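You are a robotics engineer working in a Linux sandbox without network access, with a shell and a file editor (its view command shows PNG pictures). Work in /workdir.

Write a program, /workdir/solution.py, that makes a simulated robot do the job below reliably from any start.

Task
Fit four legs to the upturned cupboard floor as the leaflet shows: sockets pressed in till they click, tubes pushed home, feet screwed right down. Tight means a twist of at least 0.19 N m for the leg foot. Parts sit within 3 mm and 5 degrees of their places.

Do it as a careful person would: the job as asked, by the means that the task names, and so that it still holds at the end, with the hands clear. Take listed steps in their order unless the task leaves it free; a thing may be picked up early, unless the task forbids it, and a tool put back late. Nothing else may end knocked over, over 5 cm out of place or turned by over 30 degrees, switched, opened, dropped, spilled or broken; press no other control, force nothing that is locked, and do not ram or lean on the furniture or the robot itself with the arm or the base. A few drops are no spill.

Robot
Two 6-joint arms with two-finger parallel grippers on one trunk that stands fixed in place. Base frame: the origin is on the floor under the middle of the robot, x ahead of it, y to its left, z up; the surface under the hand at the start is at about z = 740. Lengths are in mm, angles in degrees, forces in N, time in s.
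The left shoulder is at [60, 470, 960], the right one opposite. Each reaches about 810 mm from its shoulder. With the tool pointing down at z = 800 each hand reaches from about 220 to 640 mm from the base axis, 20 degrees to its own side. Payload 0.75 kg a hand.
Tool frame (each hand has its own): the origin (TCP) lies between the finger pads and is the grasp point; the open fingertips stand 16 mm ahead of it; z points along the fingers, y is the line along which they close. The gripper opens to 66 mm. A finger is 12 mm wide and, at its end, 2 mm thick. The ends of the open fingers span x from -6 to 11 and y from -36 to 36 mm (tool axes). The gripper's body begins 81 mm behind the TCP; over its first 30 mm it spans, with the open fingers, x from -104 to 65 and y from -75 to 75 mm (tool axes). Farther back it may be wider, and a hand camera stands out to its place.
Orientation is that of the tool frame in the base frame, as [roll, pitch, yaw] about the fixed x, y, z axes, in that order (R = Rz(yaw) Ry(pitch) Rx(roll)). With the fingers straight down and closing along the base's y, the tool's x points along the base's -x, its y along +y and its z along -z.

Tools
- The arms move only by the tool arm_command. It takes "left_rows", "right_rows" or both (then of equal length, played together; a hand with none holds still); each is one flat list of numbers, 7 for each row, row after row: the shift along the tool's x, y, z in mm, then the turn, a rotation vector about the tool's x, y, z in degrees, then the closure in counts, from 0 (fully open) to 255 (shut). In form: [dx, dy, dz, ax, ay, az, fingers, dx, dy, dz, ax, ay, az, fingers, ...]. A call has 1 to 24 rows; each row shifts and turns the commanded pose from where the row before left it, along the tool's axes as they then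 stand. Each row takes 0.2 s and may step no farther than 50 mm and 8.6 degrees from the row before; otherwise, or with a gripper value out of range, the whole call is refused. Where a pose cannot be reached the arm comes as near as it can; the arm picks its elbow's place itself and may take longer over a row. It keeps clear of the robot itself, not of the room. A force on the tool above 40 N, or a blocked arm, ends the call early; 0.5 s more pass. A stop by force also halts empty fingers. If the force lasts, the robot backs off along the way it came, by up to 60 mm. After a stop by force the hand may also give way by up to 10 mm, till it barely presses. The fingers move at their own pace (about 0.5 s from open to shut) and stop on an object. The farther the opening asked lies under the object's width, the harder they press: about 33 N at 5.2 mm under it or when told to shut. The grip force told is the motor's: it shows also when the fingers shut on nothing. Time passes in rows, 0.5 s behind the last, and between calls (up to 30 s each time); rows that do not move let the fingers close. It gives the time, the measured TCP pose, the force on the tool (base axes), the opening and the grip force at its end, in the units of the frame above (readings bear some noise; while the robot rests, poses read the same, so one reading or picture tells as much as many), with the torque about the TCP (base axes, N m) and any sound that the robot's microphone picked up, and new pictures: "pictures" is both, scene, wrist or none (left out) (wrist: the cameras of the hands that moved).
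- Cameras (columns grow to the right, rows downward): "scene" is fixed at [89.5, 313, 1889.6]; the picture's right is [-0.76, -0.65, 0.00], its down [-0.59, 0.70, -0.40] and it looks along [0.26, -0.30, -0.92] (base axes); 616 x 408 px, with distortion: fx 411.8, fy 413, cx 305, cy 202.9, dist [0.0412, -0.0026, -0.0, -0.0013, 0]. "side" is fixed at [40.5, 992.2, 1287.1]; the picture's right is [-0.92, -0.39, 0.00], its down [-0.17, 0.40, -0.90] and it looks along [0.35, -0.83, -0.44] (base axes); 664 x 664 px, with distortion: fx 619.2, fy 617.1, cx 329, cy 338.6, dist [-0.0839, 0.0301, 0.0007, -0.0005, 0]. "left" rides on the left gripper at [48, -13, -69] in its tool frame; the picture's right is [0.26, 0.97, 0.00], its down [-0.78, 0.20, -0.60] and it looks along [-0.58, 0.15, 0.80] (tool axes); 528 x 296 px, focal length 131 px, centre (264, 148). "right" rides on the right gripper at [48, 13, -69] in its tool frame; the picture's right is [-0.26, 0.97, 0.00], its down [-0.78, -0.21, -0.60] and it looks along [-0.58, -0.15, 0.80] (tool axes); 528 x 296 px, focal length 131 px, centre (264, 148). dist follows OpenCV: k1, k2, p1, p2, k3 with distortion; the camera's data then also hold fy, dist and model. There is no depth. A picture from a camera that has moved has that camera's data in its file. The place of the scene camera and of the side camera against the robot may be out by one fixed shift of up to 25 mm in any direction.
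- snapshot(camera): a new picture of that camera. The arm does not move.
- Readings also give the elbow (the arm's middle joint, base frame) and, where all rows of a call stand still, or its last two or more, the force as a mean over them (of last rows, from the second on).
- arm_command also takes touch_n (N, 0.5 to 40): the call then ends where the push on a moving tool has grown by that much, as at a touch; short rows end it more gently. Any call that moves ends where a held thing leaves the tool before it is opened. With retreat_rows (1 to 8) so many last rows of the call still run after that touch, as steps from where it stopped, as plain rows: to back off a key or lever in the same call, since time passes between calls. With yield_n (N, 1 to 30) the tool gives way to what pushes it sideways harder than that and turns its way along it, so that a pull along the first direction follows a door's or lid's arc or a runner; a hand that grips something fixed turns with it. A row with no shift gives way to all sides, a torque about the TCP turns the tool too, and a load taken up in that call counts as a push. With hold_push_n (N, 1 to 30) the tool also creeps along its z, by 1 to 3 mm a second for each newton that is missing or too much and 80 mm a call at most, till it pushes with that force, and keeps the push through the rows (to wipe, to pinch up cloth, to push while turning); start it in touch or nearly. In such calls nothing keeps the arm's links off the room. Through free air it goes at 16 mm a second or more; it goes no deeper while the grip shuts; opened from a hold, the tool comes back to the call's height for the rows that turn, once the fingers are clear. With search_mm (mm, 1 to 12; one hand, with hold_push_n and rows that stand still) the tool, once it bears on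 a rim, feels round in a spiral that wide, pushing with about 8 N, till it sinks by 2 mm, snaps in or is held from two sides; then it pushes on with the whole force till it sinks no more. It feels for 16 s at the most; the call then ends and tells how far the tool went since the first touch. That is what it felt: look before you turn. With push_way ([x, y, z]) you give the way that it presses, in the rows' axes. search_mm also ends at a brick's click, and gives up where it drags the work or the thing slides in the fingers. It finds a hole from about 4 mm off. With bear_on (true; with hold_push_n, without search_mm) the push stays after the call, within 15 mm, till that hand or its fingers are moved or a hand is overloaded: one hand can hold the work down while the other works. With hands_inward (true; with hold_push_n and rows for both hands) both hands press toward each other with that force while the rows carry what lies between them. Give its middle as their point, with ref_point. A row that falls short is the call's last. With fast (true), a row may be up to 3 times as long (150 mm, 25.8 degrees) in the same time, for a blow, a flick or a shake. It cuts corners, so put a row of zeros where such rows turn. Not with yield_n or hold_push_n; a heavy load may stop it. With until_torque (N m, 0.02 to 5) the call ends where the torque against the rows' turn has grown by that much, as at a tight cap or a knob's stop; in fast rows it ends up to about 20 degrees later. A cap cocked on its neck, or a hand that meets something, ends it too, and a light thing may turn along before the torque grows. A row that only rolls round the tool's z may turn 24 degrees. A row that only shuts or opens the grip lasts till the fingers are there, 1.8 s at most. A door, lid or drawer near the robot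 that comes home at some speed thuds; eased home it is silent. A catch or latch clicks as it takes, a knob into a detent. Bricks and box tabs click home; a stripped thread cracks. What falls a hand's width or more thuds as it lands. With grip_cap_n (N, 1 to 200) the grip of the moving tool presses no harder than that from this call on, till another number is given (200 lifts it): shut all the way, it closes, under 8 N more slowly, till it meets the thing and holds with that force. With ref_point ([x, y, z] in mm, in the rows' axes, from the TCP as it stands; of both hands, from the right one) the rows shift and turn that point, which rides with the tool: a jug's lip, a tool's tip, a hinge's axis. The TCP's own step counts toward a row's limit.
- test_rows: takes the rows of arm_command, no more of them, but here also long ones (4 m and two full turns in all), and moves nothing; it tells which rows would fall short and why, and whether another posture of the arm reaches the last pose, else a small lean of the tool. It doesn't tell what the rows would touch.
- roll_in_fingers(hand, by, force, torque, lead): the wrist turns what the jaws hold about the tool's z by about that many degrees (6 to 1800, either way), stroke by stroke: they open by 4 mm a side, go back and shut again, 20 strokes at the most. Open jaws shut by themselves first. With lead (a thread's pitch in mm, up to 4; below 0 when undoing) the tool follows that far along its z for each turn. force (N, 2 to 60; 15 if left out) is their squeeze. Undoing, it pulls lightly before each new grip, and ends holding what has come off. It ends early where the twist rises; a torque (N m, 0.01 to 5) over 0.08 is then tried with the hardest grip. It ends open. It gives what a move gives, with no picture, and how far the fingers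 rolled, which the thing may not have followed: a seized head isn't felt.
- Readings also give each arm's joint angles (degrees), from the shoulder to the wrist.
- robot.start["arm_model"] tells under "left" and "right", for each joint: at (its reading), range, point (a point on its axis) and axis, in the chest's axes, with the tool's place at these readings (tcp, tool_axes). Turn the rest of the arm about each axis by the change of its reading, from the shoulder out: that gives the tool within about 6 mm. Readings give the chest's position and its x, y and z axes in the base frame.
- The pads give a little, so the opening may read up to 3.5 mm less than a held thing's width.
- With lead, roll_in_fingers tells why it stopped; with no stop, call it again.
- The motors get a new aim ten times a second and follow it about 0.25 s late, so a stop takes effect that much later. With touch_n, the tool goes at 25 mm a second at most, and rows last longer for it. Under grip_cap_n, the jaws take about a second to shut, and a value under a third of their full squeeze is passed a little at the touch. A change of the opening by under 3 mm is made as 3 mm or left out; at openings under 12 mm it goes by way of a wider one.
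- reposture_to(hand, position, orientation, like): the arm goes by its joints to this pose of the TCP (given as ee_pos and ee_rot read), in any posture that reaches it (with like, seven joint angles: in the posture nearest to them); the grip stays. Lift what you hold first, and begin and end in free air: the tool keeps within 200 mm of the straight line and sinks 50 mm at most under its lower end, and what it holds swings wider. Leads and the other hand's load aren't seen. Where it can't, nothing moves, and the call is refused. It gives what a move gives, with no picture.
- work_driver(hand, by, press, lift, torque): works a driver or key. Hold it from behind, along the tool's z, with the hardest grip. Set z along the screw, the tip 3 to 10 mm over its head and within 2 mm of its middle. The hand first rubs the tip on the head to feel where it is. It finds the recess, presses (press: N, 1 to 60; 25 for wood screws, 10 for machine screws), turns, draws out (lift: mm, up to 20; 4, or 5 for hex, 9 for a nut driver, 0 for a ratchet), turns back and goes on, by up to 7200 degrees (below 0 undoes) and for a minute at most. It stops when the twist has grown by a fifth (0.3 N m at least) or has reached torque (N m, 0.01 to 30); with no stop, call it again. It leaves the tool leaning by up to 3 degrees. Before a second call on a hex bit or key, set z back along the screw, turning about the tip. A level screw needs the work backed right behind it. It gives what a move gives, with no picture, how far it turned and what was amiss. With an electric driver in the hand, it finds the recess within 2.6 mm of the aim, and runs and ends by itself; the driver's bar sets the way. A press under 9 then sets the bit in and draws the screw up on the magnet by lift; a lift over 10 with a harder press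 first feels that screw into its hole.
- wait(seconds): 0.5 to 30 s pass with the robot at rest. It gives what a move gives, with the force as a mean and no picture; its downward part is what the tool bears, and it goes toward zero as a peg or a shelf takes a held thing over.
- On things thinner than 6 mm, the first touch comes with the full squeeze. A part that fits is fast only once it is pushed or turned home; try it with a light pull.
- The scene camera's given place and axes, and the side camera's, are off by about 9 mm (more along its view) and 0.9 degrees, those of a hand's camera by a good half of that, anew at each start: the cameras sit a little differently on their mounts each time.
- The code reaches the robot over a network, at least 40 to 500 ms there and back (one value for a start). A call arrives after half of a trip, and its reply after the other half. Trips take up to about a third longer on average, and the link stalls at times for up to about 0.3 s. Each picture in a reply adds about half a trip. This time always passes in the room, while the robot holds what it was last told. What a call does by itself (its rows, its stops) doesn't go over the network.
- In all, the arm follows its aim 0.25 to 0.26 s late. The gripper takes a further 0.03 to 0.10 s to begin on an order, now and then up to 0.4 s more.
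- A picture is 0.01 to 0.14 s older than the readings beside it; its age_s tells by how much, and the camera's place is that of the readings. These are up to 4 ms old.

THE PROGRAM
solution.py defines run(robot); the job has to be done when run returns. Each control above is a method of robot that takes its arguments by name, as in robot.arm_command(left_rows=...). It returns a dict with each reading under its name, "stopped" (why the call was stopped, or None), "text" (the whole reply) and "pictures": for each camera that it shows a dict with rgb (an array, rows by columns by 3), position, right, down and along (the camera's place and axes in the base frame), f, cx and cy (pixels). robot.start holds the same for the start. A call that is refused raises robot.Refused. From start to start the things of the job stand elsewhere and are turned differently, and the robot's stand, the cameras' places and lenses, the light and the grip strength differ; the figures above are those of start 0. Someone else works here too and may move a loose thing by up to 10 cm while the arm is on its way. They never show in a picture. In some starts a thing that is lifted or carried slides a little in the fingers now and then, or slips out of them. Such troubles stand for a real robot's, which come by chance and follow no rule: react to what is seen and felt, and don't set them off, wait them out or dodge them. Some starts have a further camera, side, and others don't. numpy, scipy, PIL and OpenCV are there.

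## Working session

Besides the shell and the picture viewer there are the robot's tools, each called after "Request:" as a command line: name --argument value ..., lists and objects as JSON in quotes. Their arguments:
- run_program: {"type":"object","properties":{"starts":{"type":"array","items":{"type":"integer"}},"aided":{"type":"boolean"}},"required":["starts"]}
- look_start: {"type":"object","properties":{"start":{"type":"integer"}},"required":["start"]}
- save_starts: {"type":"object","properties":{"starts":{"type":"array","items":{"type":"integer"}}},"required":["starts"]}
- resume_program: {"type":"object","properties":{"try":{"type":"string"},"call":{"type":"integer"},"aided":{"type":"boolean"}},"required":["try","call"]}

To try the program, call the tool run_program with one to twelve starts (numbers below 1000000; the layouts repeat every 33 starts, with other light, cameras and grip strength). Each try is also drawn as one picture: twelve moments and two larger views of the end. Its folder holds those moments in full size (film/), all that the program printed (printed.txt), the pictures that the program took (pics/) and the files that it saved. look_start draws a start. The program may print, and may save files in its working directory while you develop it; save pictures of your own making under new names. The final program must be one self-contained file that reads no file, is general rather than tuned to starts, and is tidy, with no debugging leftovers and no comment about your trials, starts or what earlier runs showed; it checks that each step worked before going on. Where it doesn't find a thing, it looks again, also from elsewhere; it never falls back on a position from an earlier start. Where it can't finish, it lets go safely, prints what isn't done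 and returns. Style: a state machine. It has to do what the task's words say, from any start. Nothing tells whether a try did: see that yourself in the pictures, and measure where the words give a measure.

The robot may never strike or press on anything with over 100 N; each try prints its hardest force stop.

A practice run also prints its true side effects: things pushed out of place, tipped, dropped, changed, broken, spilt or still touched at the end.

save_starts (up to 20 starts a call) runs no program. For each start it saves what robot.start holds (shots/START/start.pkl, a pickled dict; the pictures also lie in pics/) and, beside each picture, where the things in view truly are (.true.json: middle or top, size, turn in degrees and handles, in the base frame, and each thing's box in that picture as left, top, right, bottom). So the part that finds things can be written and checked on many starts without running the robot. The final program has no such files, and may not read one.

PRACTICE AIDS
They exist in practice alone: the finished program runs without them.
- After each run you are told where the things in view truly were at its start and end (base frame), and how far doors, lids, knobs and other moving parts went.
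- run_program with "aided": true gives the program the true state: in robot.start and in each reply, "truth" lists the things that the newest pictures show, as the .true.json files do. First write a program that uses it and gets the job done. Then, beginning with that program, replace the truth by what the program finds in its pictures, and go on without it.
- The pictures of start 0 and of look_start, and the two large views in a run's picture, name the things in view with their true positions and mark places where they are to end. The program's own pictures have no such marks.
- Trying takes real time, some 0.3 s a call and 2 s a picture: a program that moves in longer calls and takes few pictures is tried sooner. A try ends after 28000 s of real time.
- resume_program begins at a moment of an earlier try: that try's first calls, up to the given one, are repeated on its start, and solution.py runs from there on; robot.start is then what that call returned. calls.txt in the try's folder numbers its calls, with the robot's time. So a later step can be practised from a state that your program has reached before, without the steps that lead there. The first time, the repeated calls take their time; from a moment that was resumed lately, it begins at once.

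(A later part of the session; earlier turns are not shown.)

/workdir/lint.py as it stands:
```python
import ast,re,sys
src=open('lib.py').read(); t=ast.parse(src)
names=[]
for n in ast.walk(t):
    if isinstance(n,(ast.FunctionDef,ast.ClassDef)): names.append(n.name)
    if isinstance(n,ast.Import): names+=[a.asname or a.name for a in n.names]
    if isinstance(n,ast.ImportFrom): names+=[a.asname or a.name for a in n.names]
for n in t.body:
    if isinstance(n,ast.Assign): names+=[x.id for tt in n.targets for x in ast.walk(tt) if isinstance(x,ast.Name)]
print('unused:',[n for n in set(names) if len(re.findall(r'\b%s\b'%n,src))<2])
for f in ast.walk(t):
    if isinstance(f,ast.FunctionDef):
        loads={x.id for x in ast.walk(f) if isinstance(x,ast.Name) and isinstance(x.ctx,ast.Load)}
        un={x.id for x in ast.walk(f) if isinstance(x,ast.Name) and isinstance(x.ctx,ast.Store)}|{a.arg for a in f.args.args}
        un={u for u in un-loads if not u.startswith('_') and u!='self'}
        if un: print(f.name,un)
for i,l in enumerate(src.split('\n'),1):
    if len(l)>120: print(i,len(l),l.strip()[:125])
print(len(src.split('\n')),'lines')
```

View /workdir/runs/059_start191/film.png

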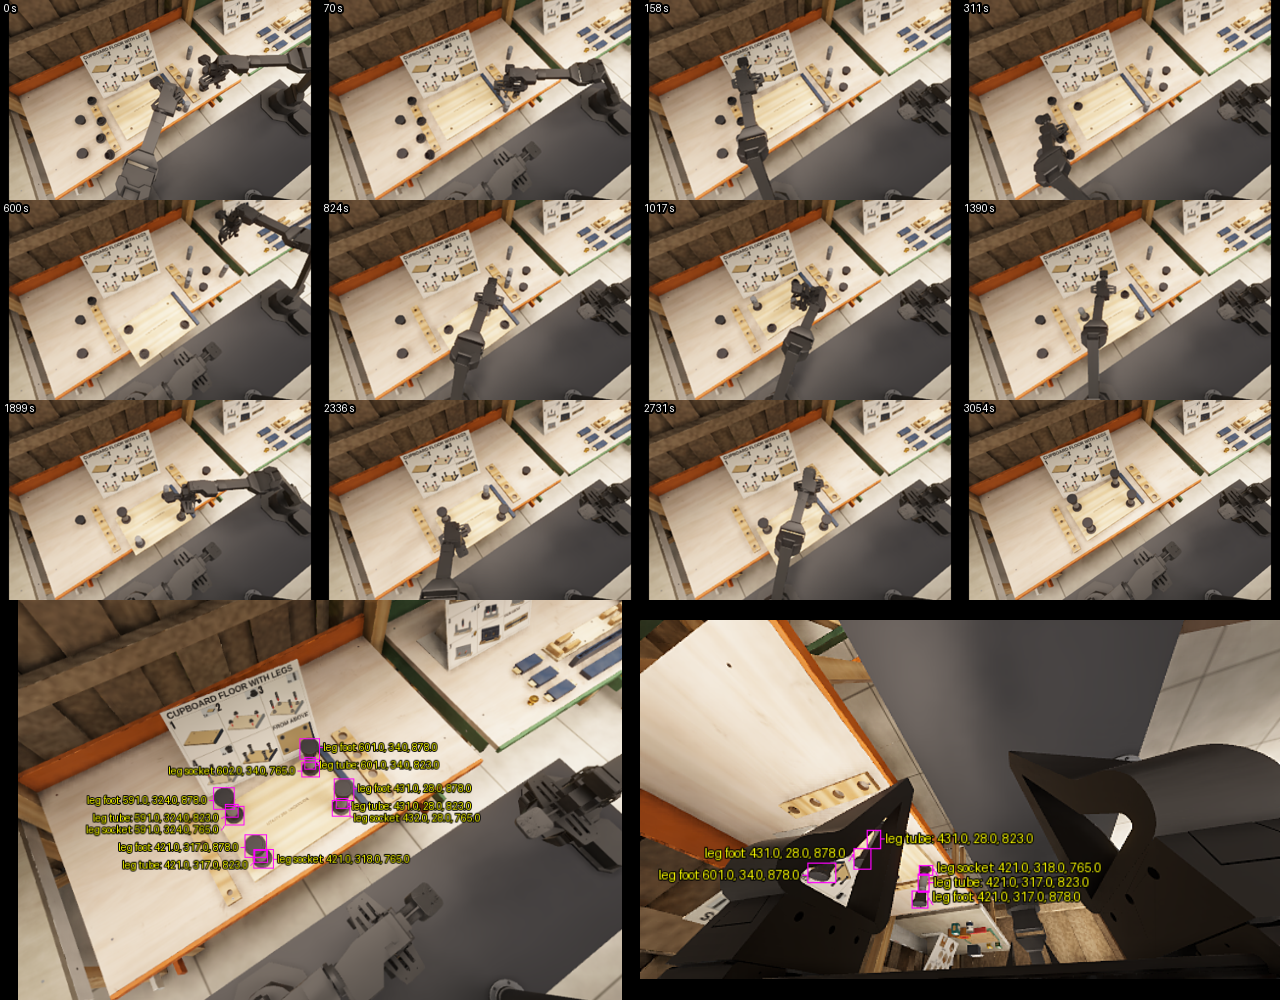

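Request:
run_program --starts '[4021,7310,15003,90911,33007,66013]'

```text
start 4021: the program ran to its end; ended at 2172 s after 1139 calls; force stops 0; side effects: none; picture: runs/060_start4021/film.png
truly, at the start (base frame, mm): leg tube middle [307.0, -409.0, 800.0], turned 170.0 degrees; leg tube middle [397.0, -359.0, 800.0], turned 72.0 degrees; leg tube middle [463.0, -280.0, 800.0], turned -90.0 degrees; leg tube middle [573.0, -129.0, 800.0], turned -5.0 degrees; leg socket middle [287.0, 295.0, 763.0], turned -90.0 degrees; leg foot middle [469.0, 459.0, 760.0], turned 133.0 degrees; leg socket middle [375.0, 295.0, 763.0], turned -90.0 degrees; leg foot middle [333.0, 397.0, 760.0], turned 145.0 degrees; leg socket middle [463.0, 295.0, 763.0], turned -90.0 degrees; leg foot middle [611.0, -372.0, 760.0], turned 105.0 degrees; leg socket middle [619.0, 315.0, 760.0], turned -120.0 degrees; leg foot middle [507.0, -377.0, 760.0], turned 149.0 degrees; cupboard floor panel middle [410.0, 9.0, 758.0], turned -90.0 degrees
truly, at the end (base frame, mm): leg tube middle [325.0, 166.0, 823.0], turned -57.0 degrees; leg tube middle [322.0, -123.0, 823.0], turned 106.0 degrees; leg tube middle [492.0, -125.0, 823.0], turned 117.0 degrees; leg tube middle [495.0, 164.0, 823.0], turned 2.0 degrees; leg socket middle [325.0, 166.0, 765.0], turned -95.0 degrees; leg foot middle [495.0, 164.0, 878.0], turned 47.0 degrees; leg socket middle [322.0, -124.0, 765.0], turned -128.0 degrees; leg foot middle [325.0, 166.0, 878.0], turned 141.0 degrees; leg socket middle [495.0, 165.0, 765.0], turned 160.0 degrees; leg foot middle [322.0, -123.0, 878.0], turned 126.0 degrees; leg socket middle [492.0, -125.0, 765.0], turned -94.0 degrees; leg foot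 middle [492.0, -125.0, 878.0], turned 11.0 degrees

start 7310: the program ran to its end; ended at 2055 s after 1155 calls; force stops 0; side effects: none; picture: runs/060_start7310/film.png
truly, at the start (base frame, mm): leg tube middle [413.0, -333.0, 800.0], turned -90.0 degrees; leg tube middle [425.0, -230.0, 800.0], turned -90.0 degrees; leg tube middle [544.0, -275.0, 800.0], turned 101.0 degrees; leg tube middle [708.0, -230.0, 800.0], turned -16.0 degrees; leg socket middle [337.0, 345.0, 763.0], turned -90.0 degrees; leg foot middle [463.0, 488.0, 760.0], turned 110.0 degrees; leg socket middle [425.0, 345.0, 763.0], turned -90.0 degrees; leg foot middle [325.0, 565.0, 760.0], turned 156.0 degrees; leg socket middle [570.0, 399.0, 761.0], turned 69.0 degrees; leg foot middle [545.0, -457.0, 760.0], turned -108.0 degrees; leg socket middle [551.0, 495.0, 760.0], turned 19.0 degrees; leg foot middle [540.0, -348.0, 760.0], turned -82.0 degrees
truly, at the end (base frame, mm): leg tube middle [380.0, -78.0, 823.0], turned 92.0 degrees; leg tube middle [550.0, -75.0, 823.0], turned 107.0 degrees; leg tube middle [544.0, 215.0, 823.0], turned 100.0 degrees; leg tube middle [374.0, 212.0, 823.0], turned -7.0 degrees; leg socket middle [375.0, 212.0, 765.0], turned -129.0 degrees; leg foot middle [544.0, 215.0, 878.0], turned 33.0 degrees; leg socket middle [550.0, -75.0, 765.0], turned -48.0 degrees; leg foot middle [374.0, 212.0, 878.0], turned 44.0 degrees; leg socket middle [380.0, -78.0, 765.0], turned -143.0 degrees; leg foot middle [380.0, -78.0, 878.0], turned 103.0 degrees; leg socket middle [545.0, 215.0, 765.0], turned -121.0 degrees; leg foot middle [550.0, -75.0, 878.0], turned 131.0 degrees

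start 15003: the program ran to its end; ended at 2207 s after 1216 calls; force stops 0; side effects: none; picture: runs/060_start15003/film.png
truly, at the start (base frame, mm): leg tube middle [291.0, -155.0, 800.0], turned 24.0 degrees; leg tube middle [400.0, -184.0, 800.0], turned 92.0 degrees; leg tube middle [567.0, -301.0, 800.0], turned -62.0 degrees; leg tube middle [654.0, -243.0, 800.0], turned 153.0 degrees; leg socket middle [339.0, 408.0, 760.0], turned 116.0 degrees; leg foot middle [387.0, 577.0, 760.0], turned 107.0 degrees; leg socket middle [425.0, 345.0, 763.0], turned -90.0 degrees; leg foot middle [624.0, 469.0, 760.0], turned 55.0 degrees; leg socket middle [513.0, 345.0, 763.0], turned -90.0 degrees; leg foot middle [369.0, -336.0, 760.0], turned 31.0 degrees; leg socket middle [601.0, 345.0, 763.0], turned -90.0 degrees; leg foot middle [558.0, -381.0, 760.0], turned 56.0 degrees; cupboard floor panel middle [460.0, 59.0, 758.0], turned -90.0 degrees
truly, at the end (base frame, mm): leg tube middle [547.0, 214.0, 823.0], turned 5.0 degrees; leg tube middle [551.0, -76.0, 823.0], turned -98.0 degrees; leg tube middle [381.0, -78.0, 823.0], turned 21.0 degrees; leg tube middle [377.0, 212.0, 823.0], turned -88.0 degrees; leg socket middle [378.0, 212.0, 765.0], turned 80.0 degrees; leg foot middle [377.0, 212.0, 878.0], turned 107.0 degrees; leg socket middle [551.0, -76.0, 765.0], turned -51.0 degrees; leg foot middle [547.0, 214.0, 878.0], turned -8.0 degrees; leg socket middle [548.0, 214.0, 765.0], turned 143.0 degrees; leg foot middle [381.0, -78.0, 878.0], turned 100.0 degrees; leg socket middle [381.0, -78.0, 765.0], turned -166.0 degrees; leg foot middle [551.0, -76.0, 878.0], turned -104.0 degrees

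start 90911: the program ran to its end; ended at 2730 s after 1216 calls; force stops 0; side effects: none; picture: runs/060_start90911/film.png
truly, at the start (base frame, mm): leg tube middle [292.0, -211.0, 800.0], turned 16.0 degrees; leg tube middle [425.0, -330.0, 800.0], turned -90.0 degrees; leg tube middle [513.0, -330.0, 800.0], turned -90.0 degrees; leg tube middle [658.0, -292.0, 800.0], turned 32.0 degrees; leg socket middle [330.0, 291.0, 761.0], turned 98.0 degrees; leg foot middle [407.0, 397.0, 760.0], turned 69.0 degrees; leg socket middle [425.0, 245.0, 763.0], turned -90.0 degrees; leg foot middle [591.0, 293.0, 760.0], turned -1.0 degrees; leg socket middle [513.0, 341.0, 760.0], turned -11.0 degrees; leg foot middle [704.0, -380.0, 760.0], turned -24.0 degrees; leg socket middle [688.0, 314.0, 760.0], turned -31.0 degrees; leg foot middle [407.0, -533.0, 760.0], turned -1.0 degrees; cupboard floor panel middle [460.0, -41.0, 758.0], turned -90.0 degrees
truly, at the end (base frame, mm): leg tube middle [370.0, 122.0, 823.0], turned 134.0 degrees; leg tube middle [361.0, -168.0, 823.0], turned -114.0 degrees; leg tube middle [531.0, -173.0, 823.0], turned 83.0 degrees; leg tube middle [540.0, 117.0, 823.0], turned 76.0 degrees; leg socket middle [362.0, -168.0, 765.0], turned -4.0 degrees; leg foot middle [540.0, 117.0, 878.0], turned 29.0 degrees; leg socket middle [541.0, 117.0, 765.0], turned 169.0 degrees; leg foot middle [370.0, 122.0, 878.0], turned 124.0 degrees; leg socket middle [371.0, 122.0, 765.0], turned -61.0 degrees; leg foot middle [361.0, -168.0, 878.0], turned -64.0 degrees; leg socket middle [532.0, -173.0, 765.0], turned 7.0 degrees; leg foot middle [531.0, -173.0, 878.0], turned -161.0 degrees

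start 33007: the program ran to its end; ended at 2399 s after 1139 calls; force stops 0; side effects: none; picture: runs/060_start33007/film.png
truly, at the start (base frame, mm): leg tube middle [378.0, -299.0, 800.0], turned 73.0 degrees; leg tube middle [425.0, -230.0, 800.0], turned -90.0 degrees; leg tube middle [587.0, -277.0, 800.0], turned -2.0 degrees; leg tube middle [655.0, -298.0, 800.0], turned -10.0 degrees; leg socket middle [287.0, 352.0, 761.0], turned -97.0 degrees; leg foot middle [362.0, 497.0, 760.0], turned 141.0 degrees; leg socket middle [425.0, 345.0, 763.0], turned -90.0 degrees; leg foot middle [529.0, 449.0, 760.0], turned 4.0 degrees; leg socket middle [513.0, 345.0, 763.0], turned -90.0 degrees; leg foot middle [413.0, -400.0, 760.0], turned 0.0 degrees; leg socket middle [613.0, 440.0, 760.0], turned 154.0 degrees; leg foot middle [515.0, -422.0, 760.0], turned -43.0 degrees; cupboard floor panel middle [460.0, 59.0, 758.0], turned -90.0 degrees; leaflet middle [757.0, -12.0, 873.0], turned -91.0 degrees
truly, at the end (base frame, mm): leg tube middle [374.0, -79.0, 823.0], turned -156.0 degrees; leg tube middle [544.0, -77.0, 823.0], turned 114.0 degrees; leg tube middle [540.0, 213.0, 823.0], turned 34.0 degrees; leg tube middle [370.0, 210.0, 823.0], turned -2.0 degrees; leg socket middle [544.0, -77.0, 765.0], turned 59.0 degrees; leg foot middle [370.0, 210.0, 878.0], turned 63.0 degrees; leg socket middle [541.0, 213.0, 765.0], turned 144.0 degrees; leg foot middle [540.0, 213.0, 878.0], turned -36.0 degrees; leg socket middle [371.0, 211.0, 765.0], turned -133.0 degrees; leg foot middle [544.0, -77.0, 878.0], turned -141.0 degrees; leg socket middle [374.0, -79.0, 765.0], turned 96.0 degrees; leg foot middle [374.0, -79.0,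 878.0], turned 105.0 degrees

start 66013: the program ran to its end; ended at 2212 s after 1169 calls; force stops 0; side effects: none; picture: runs/060_start66013/film.png
truly, at the start (base frame, mm): leg tube middle [283.0, -228.0, 800.0], turned 2.0 degrees; leg tube middle [425.0, -230.0, 800.0], turned -90.0 degrees; leg tube middle [513.0, -230.0, 800.0], turned -90.0 degrees; leg tube middle [638.0, -108.0, 800.0], turned -168.0 degrees; leg socket middle [317.0, 458.0, 760.0], turned 92.0 degrees; leg foot middle [455.0, 571.0, 760.0], turned 130.0 degrees; leg socket middle [425.0, 345.0, 763.0], turned -90.0 degrees; leg foot middle [765.0, 308.0, 760.0], turned 155.0 degrees; leg socket middle [513.0, 345.0, 763.0], turned -90.0 degrees; leg foot middle [443.0, -405.0, 760.0], turned 106.0 degrees; leg socket middle [540.0, 467.0, 760.0], turned -135.0 degrees; leg foot middle [553.0, -317.0, 760.0], turned 66.0 degrees; cupboard floor panel middle [460.0, 59.0, 758.0], turned -90.0 degrees
truly, at the end (base frame, mm): leg tube middle [371.0, -73.0, 823.0], turned 64.0 degrees; leg tube middle [541.0, -72.0, 823.0], turned 130.0 degrees; leg tube middle [539.0, 218.0, 823.0], turned 168.0 degrees; leg tube middle [369.0, 217.0, 823.0], turned 8.0 degrees; leg socket middle [541.0, -72.0, 765.0], turned 108.0 degrees; leg foot middle [539.0, 218.0, 878.0], turned -73.0 degrees; leg socket middle [539.0, 218.0, 765.0], turned 152.0 degrees; leg foot middle [369.0, 217.0, 878.0], turned 170.0 degrees; leg socket middle [371.0, -73.0, 765.0], turned -65.0 degrees; leg foot middle [371.0, -73.0, 878.0], turned -162.0 degrees; leg socket middle [369.0, 217.0, 765.0], turned 164.0 degrees; leg foot middle [541.0, -72.0, 878.0], turned -59.0 degrees
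```

```bash
cd /workdir && for d in runs/060_*; do echo "$d: printed: [$(cat $d/printed.txt | head -5)] same=$(cmp -s $d/solution.py solution.py && echo yes || echo no)"; done; cmp solution.py final_v6.py && echo final-unchanged; python3 lint.py
python3 - <<'EOF'
import numpy as np
S={191:((510,159),[(432,28),(421,318),(591,324),(602,34)]),170:((510,59),[(420,-67),(600,216),(590,-73),(430,222)]),
174:((510,9),[(424,172),(420,-118),(594,170),(590,-120)]),175:((460,159),[(387,25),(374,314),(544,322),(557,33)]),
189:((460,-41),[(364,-172),(368,118),(538,116),(534,-174)]),180:((410,159),[(320,312),(490,319),(332,22),(502,29)]),
4021:((410,9),[(325,166),(322,-124),(495,165),(492,-125)]),7310:((460,59),[(375,212),(550,-75),(380,-78),(545,215)]),
15003:((460,59),[(378,212),(551,-76),(548,214),(381,-78)]),90911:((460,-41),[(362,-168),(541,117),(371,122),(532,-173)]),
33007:((460,59),[(544,-77),(541,213),(371,211),(374,-79)]),66013:((460,59),[(541,-72),(539,218),(371,-73),(369,217)])}
for k,(c,s) in S.items():
    m=np.mean(s,0)-(0,11); print(k,'panel shift',(m-c).round(0))
EOF
```

```text
runs/060_start15003: printed: [] same=yes
runs/060_start33007: printed: [] same=yes
runs/060_start4021: printed: [] same=yes
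runs/060_start66013: printed: [] same=yes
runs/060_start7310: printed: [] same=yes
runs/060_start90911: printed: [] same=yes
final-unchanged
unused: []
2532 lines
191 panel shift [2. 6.]
170 panel shift [0. 4.]
174 panel shift [-3.  6.]
175 panel shift [6. 4.]
189 panel shift [-9.  2.]
180 panel shift [1. 0.]
4021 panel shift [-2.  0.]
7310 panel shift [ 2. -2.]
15003 panel shift [ 4. -2.]
90911 panel shift [-8.  4.]
33007 panel shift [-2. -3.]
66013 panel shift [-5.  2.]
```

View /workdir/runs/060_start66013/film.png

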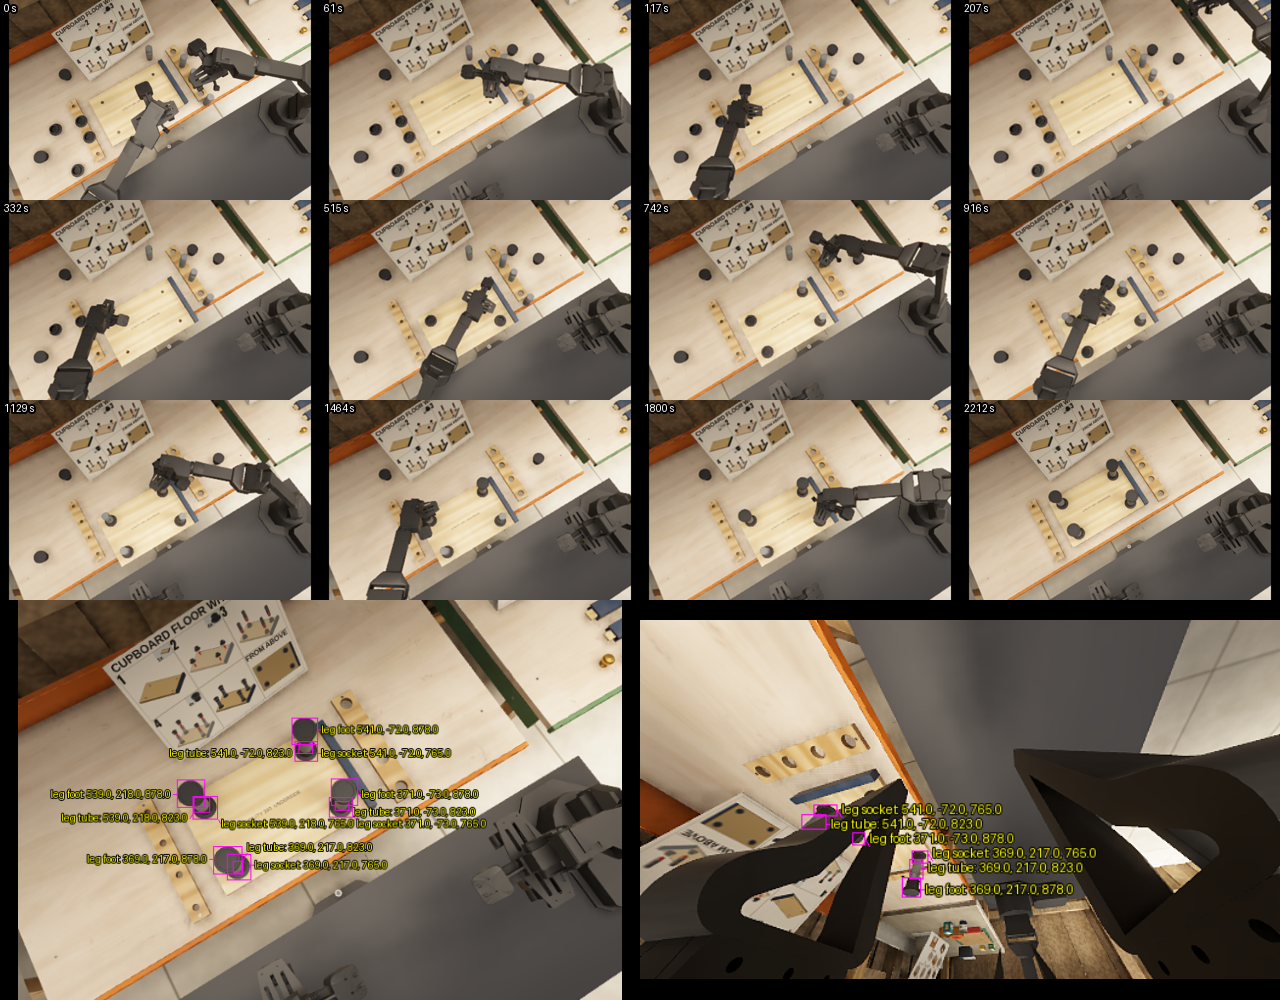

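```bash
cd /workdir && grep -n -i -w "truth\|pickle\|debug\|trial\|trials\|aided\|todo\|sleep\|savez\|imwrite\|imread\|json" solution.py; echo "--- comments naming starts/runs:"; grep -n -i "start [0-9]\|earlier run\|practice" solution.py; echo "--- call kinds:"; cat runs/059_*/calls.txt runs/060_*/calls.txt | cut -d' ' -f4- | sort | uniq -c | sort -rn | head; python3 -c "import solution; print(callable(solution.run))"
```

```text
--- comments naming starts/runs:
--- call kinds:
  14118 arm_command
    758 reposture_to
     13 snapshot
True
```

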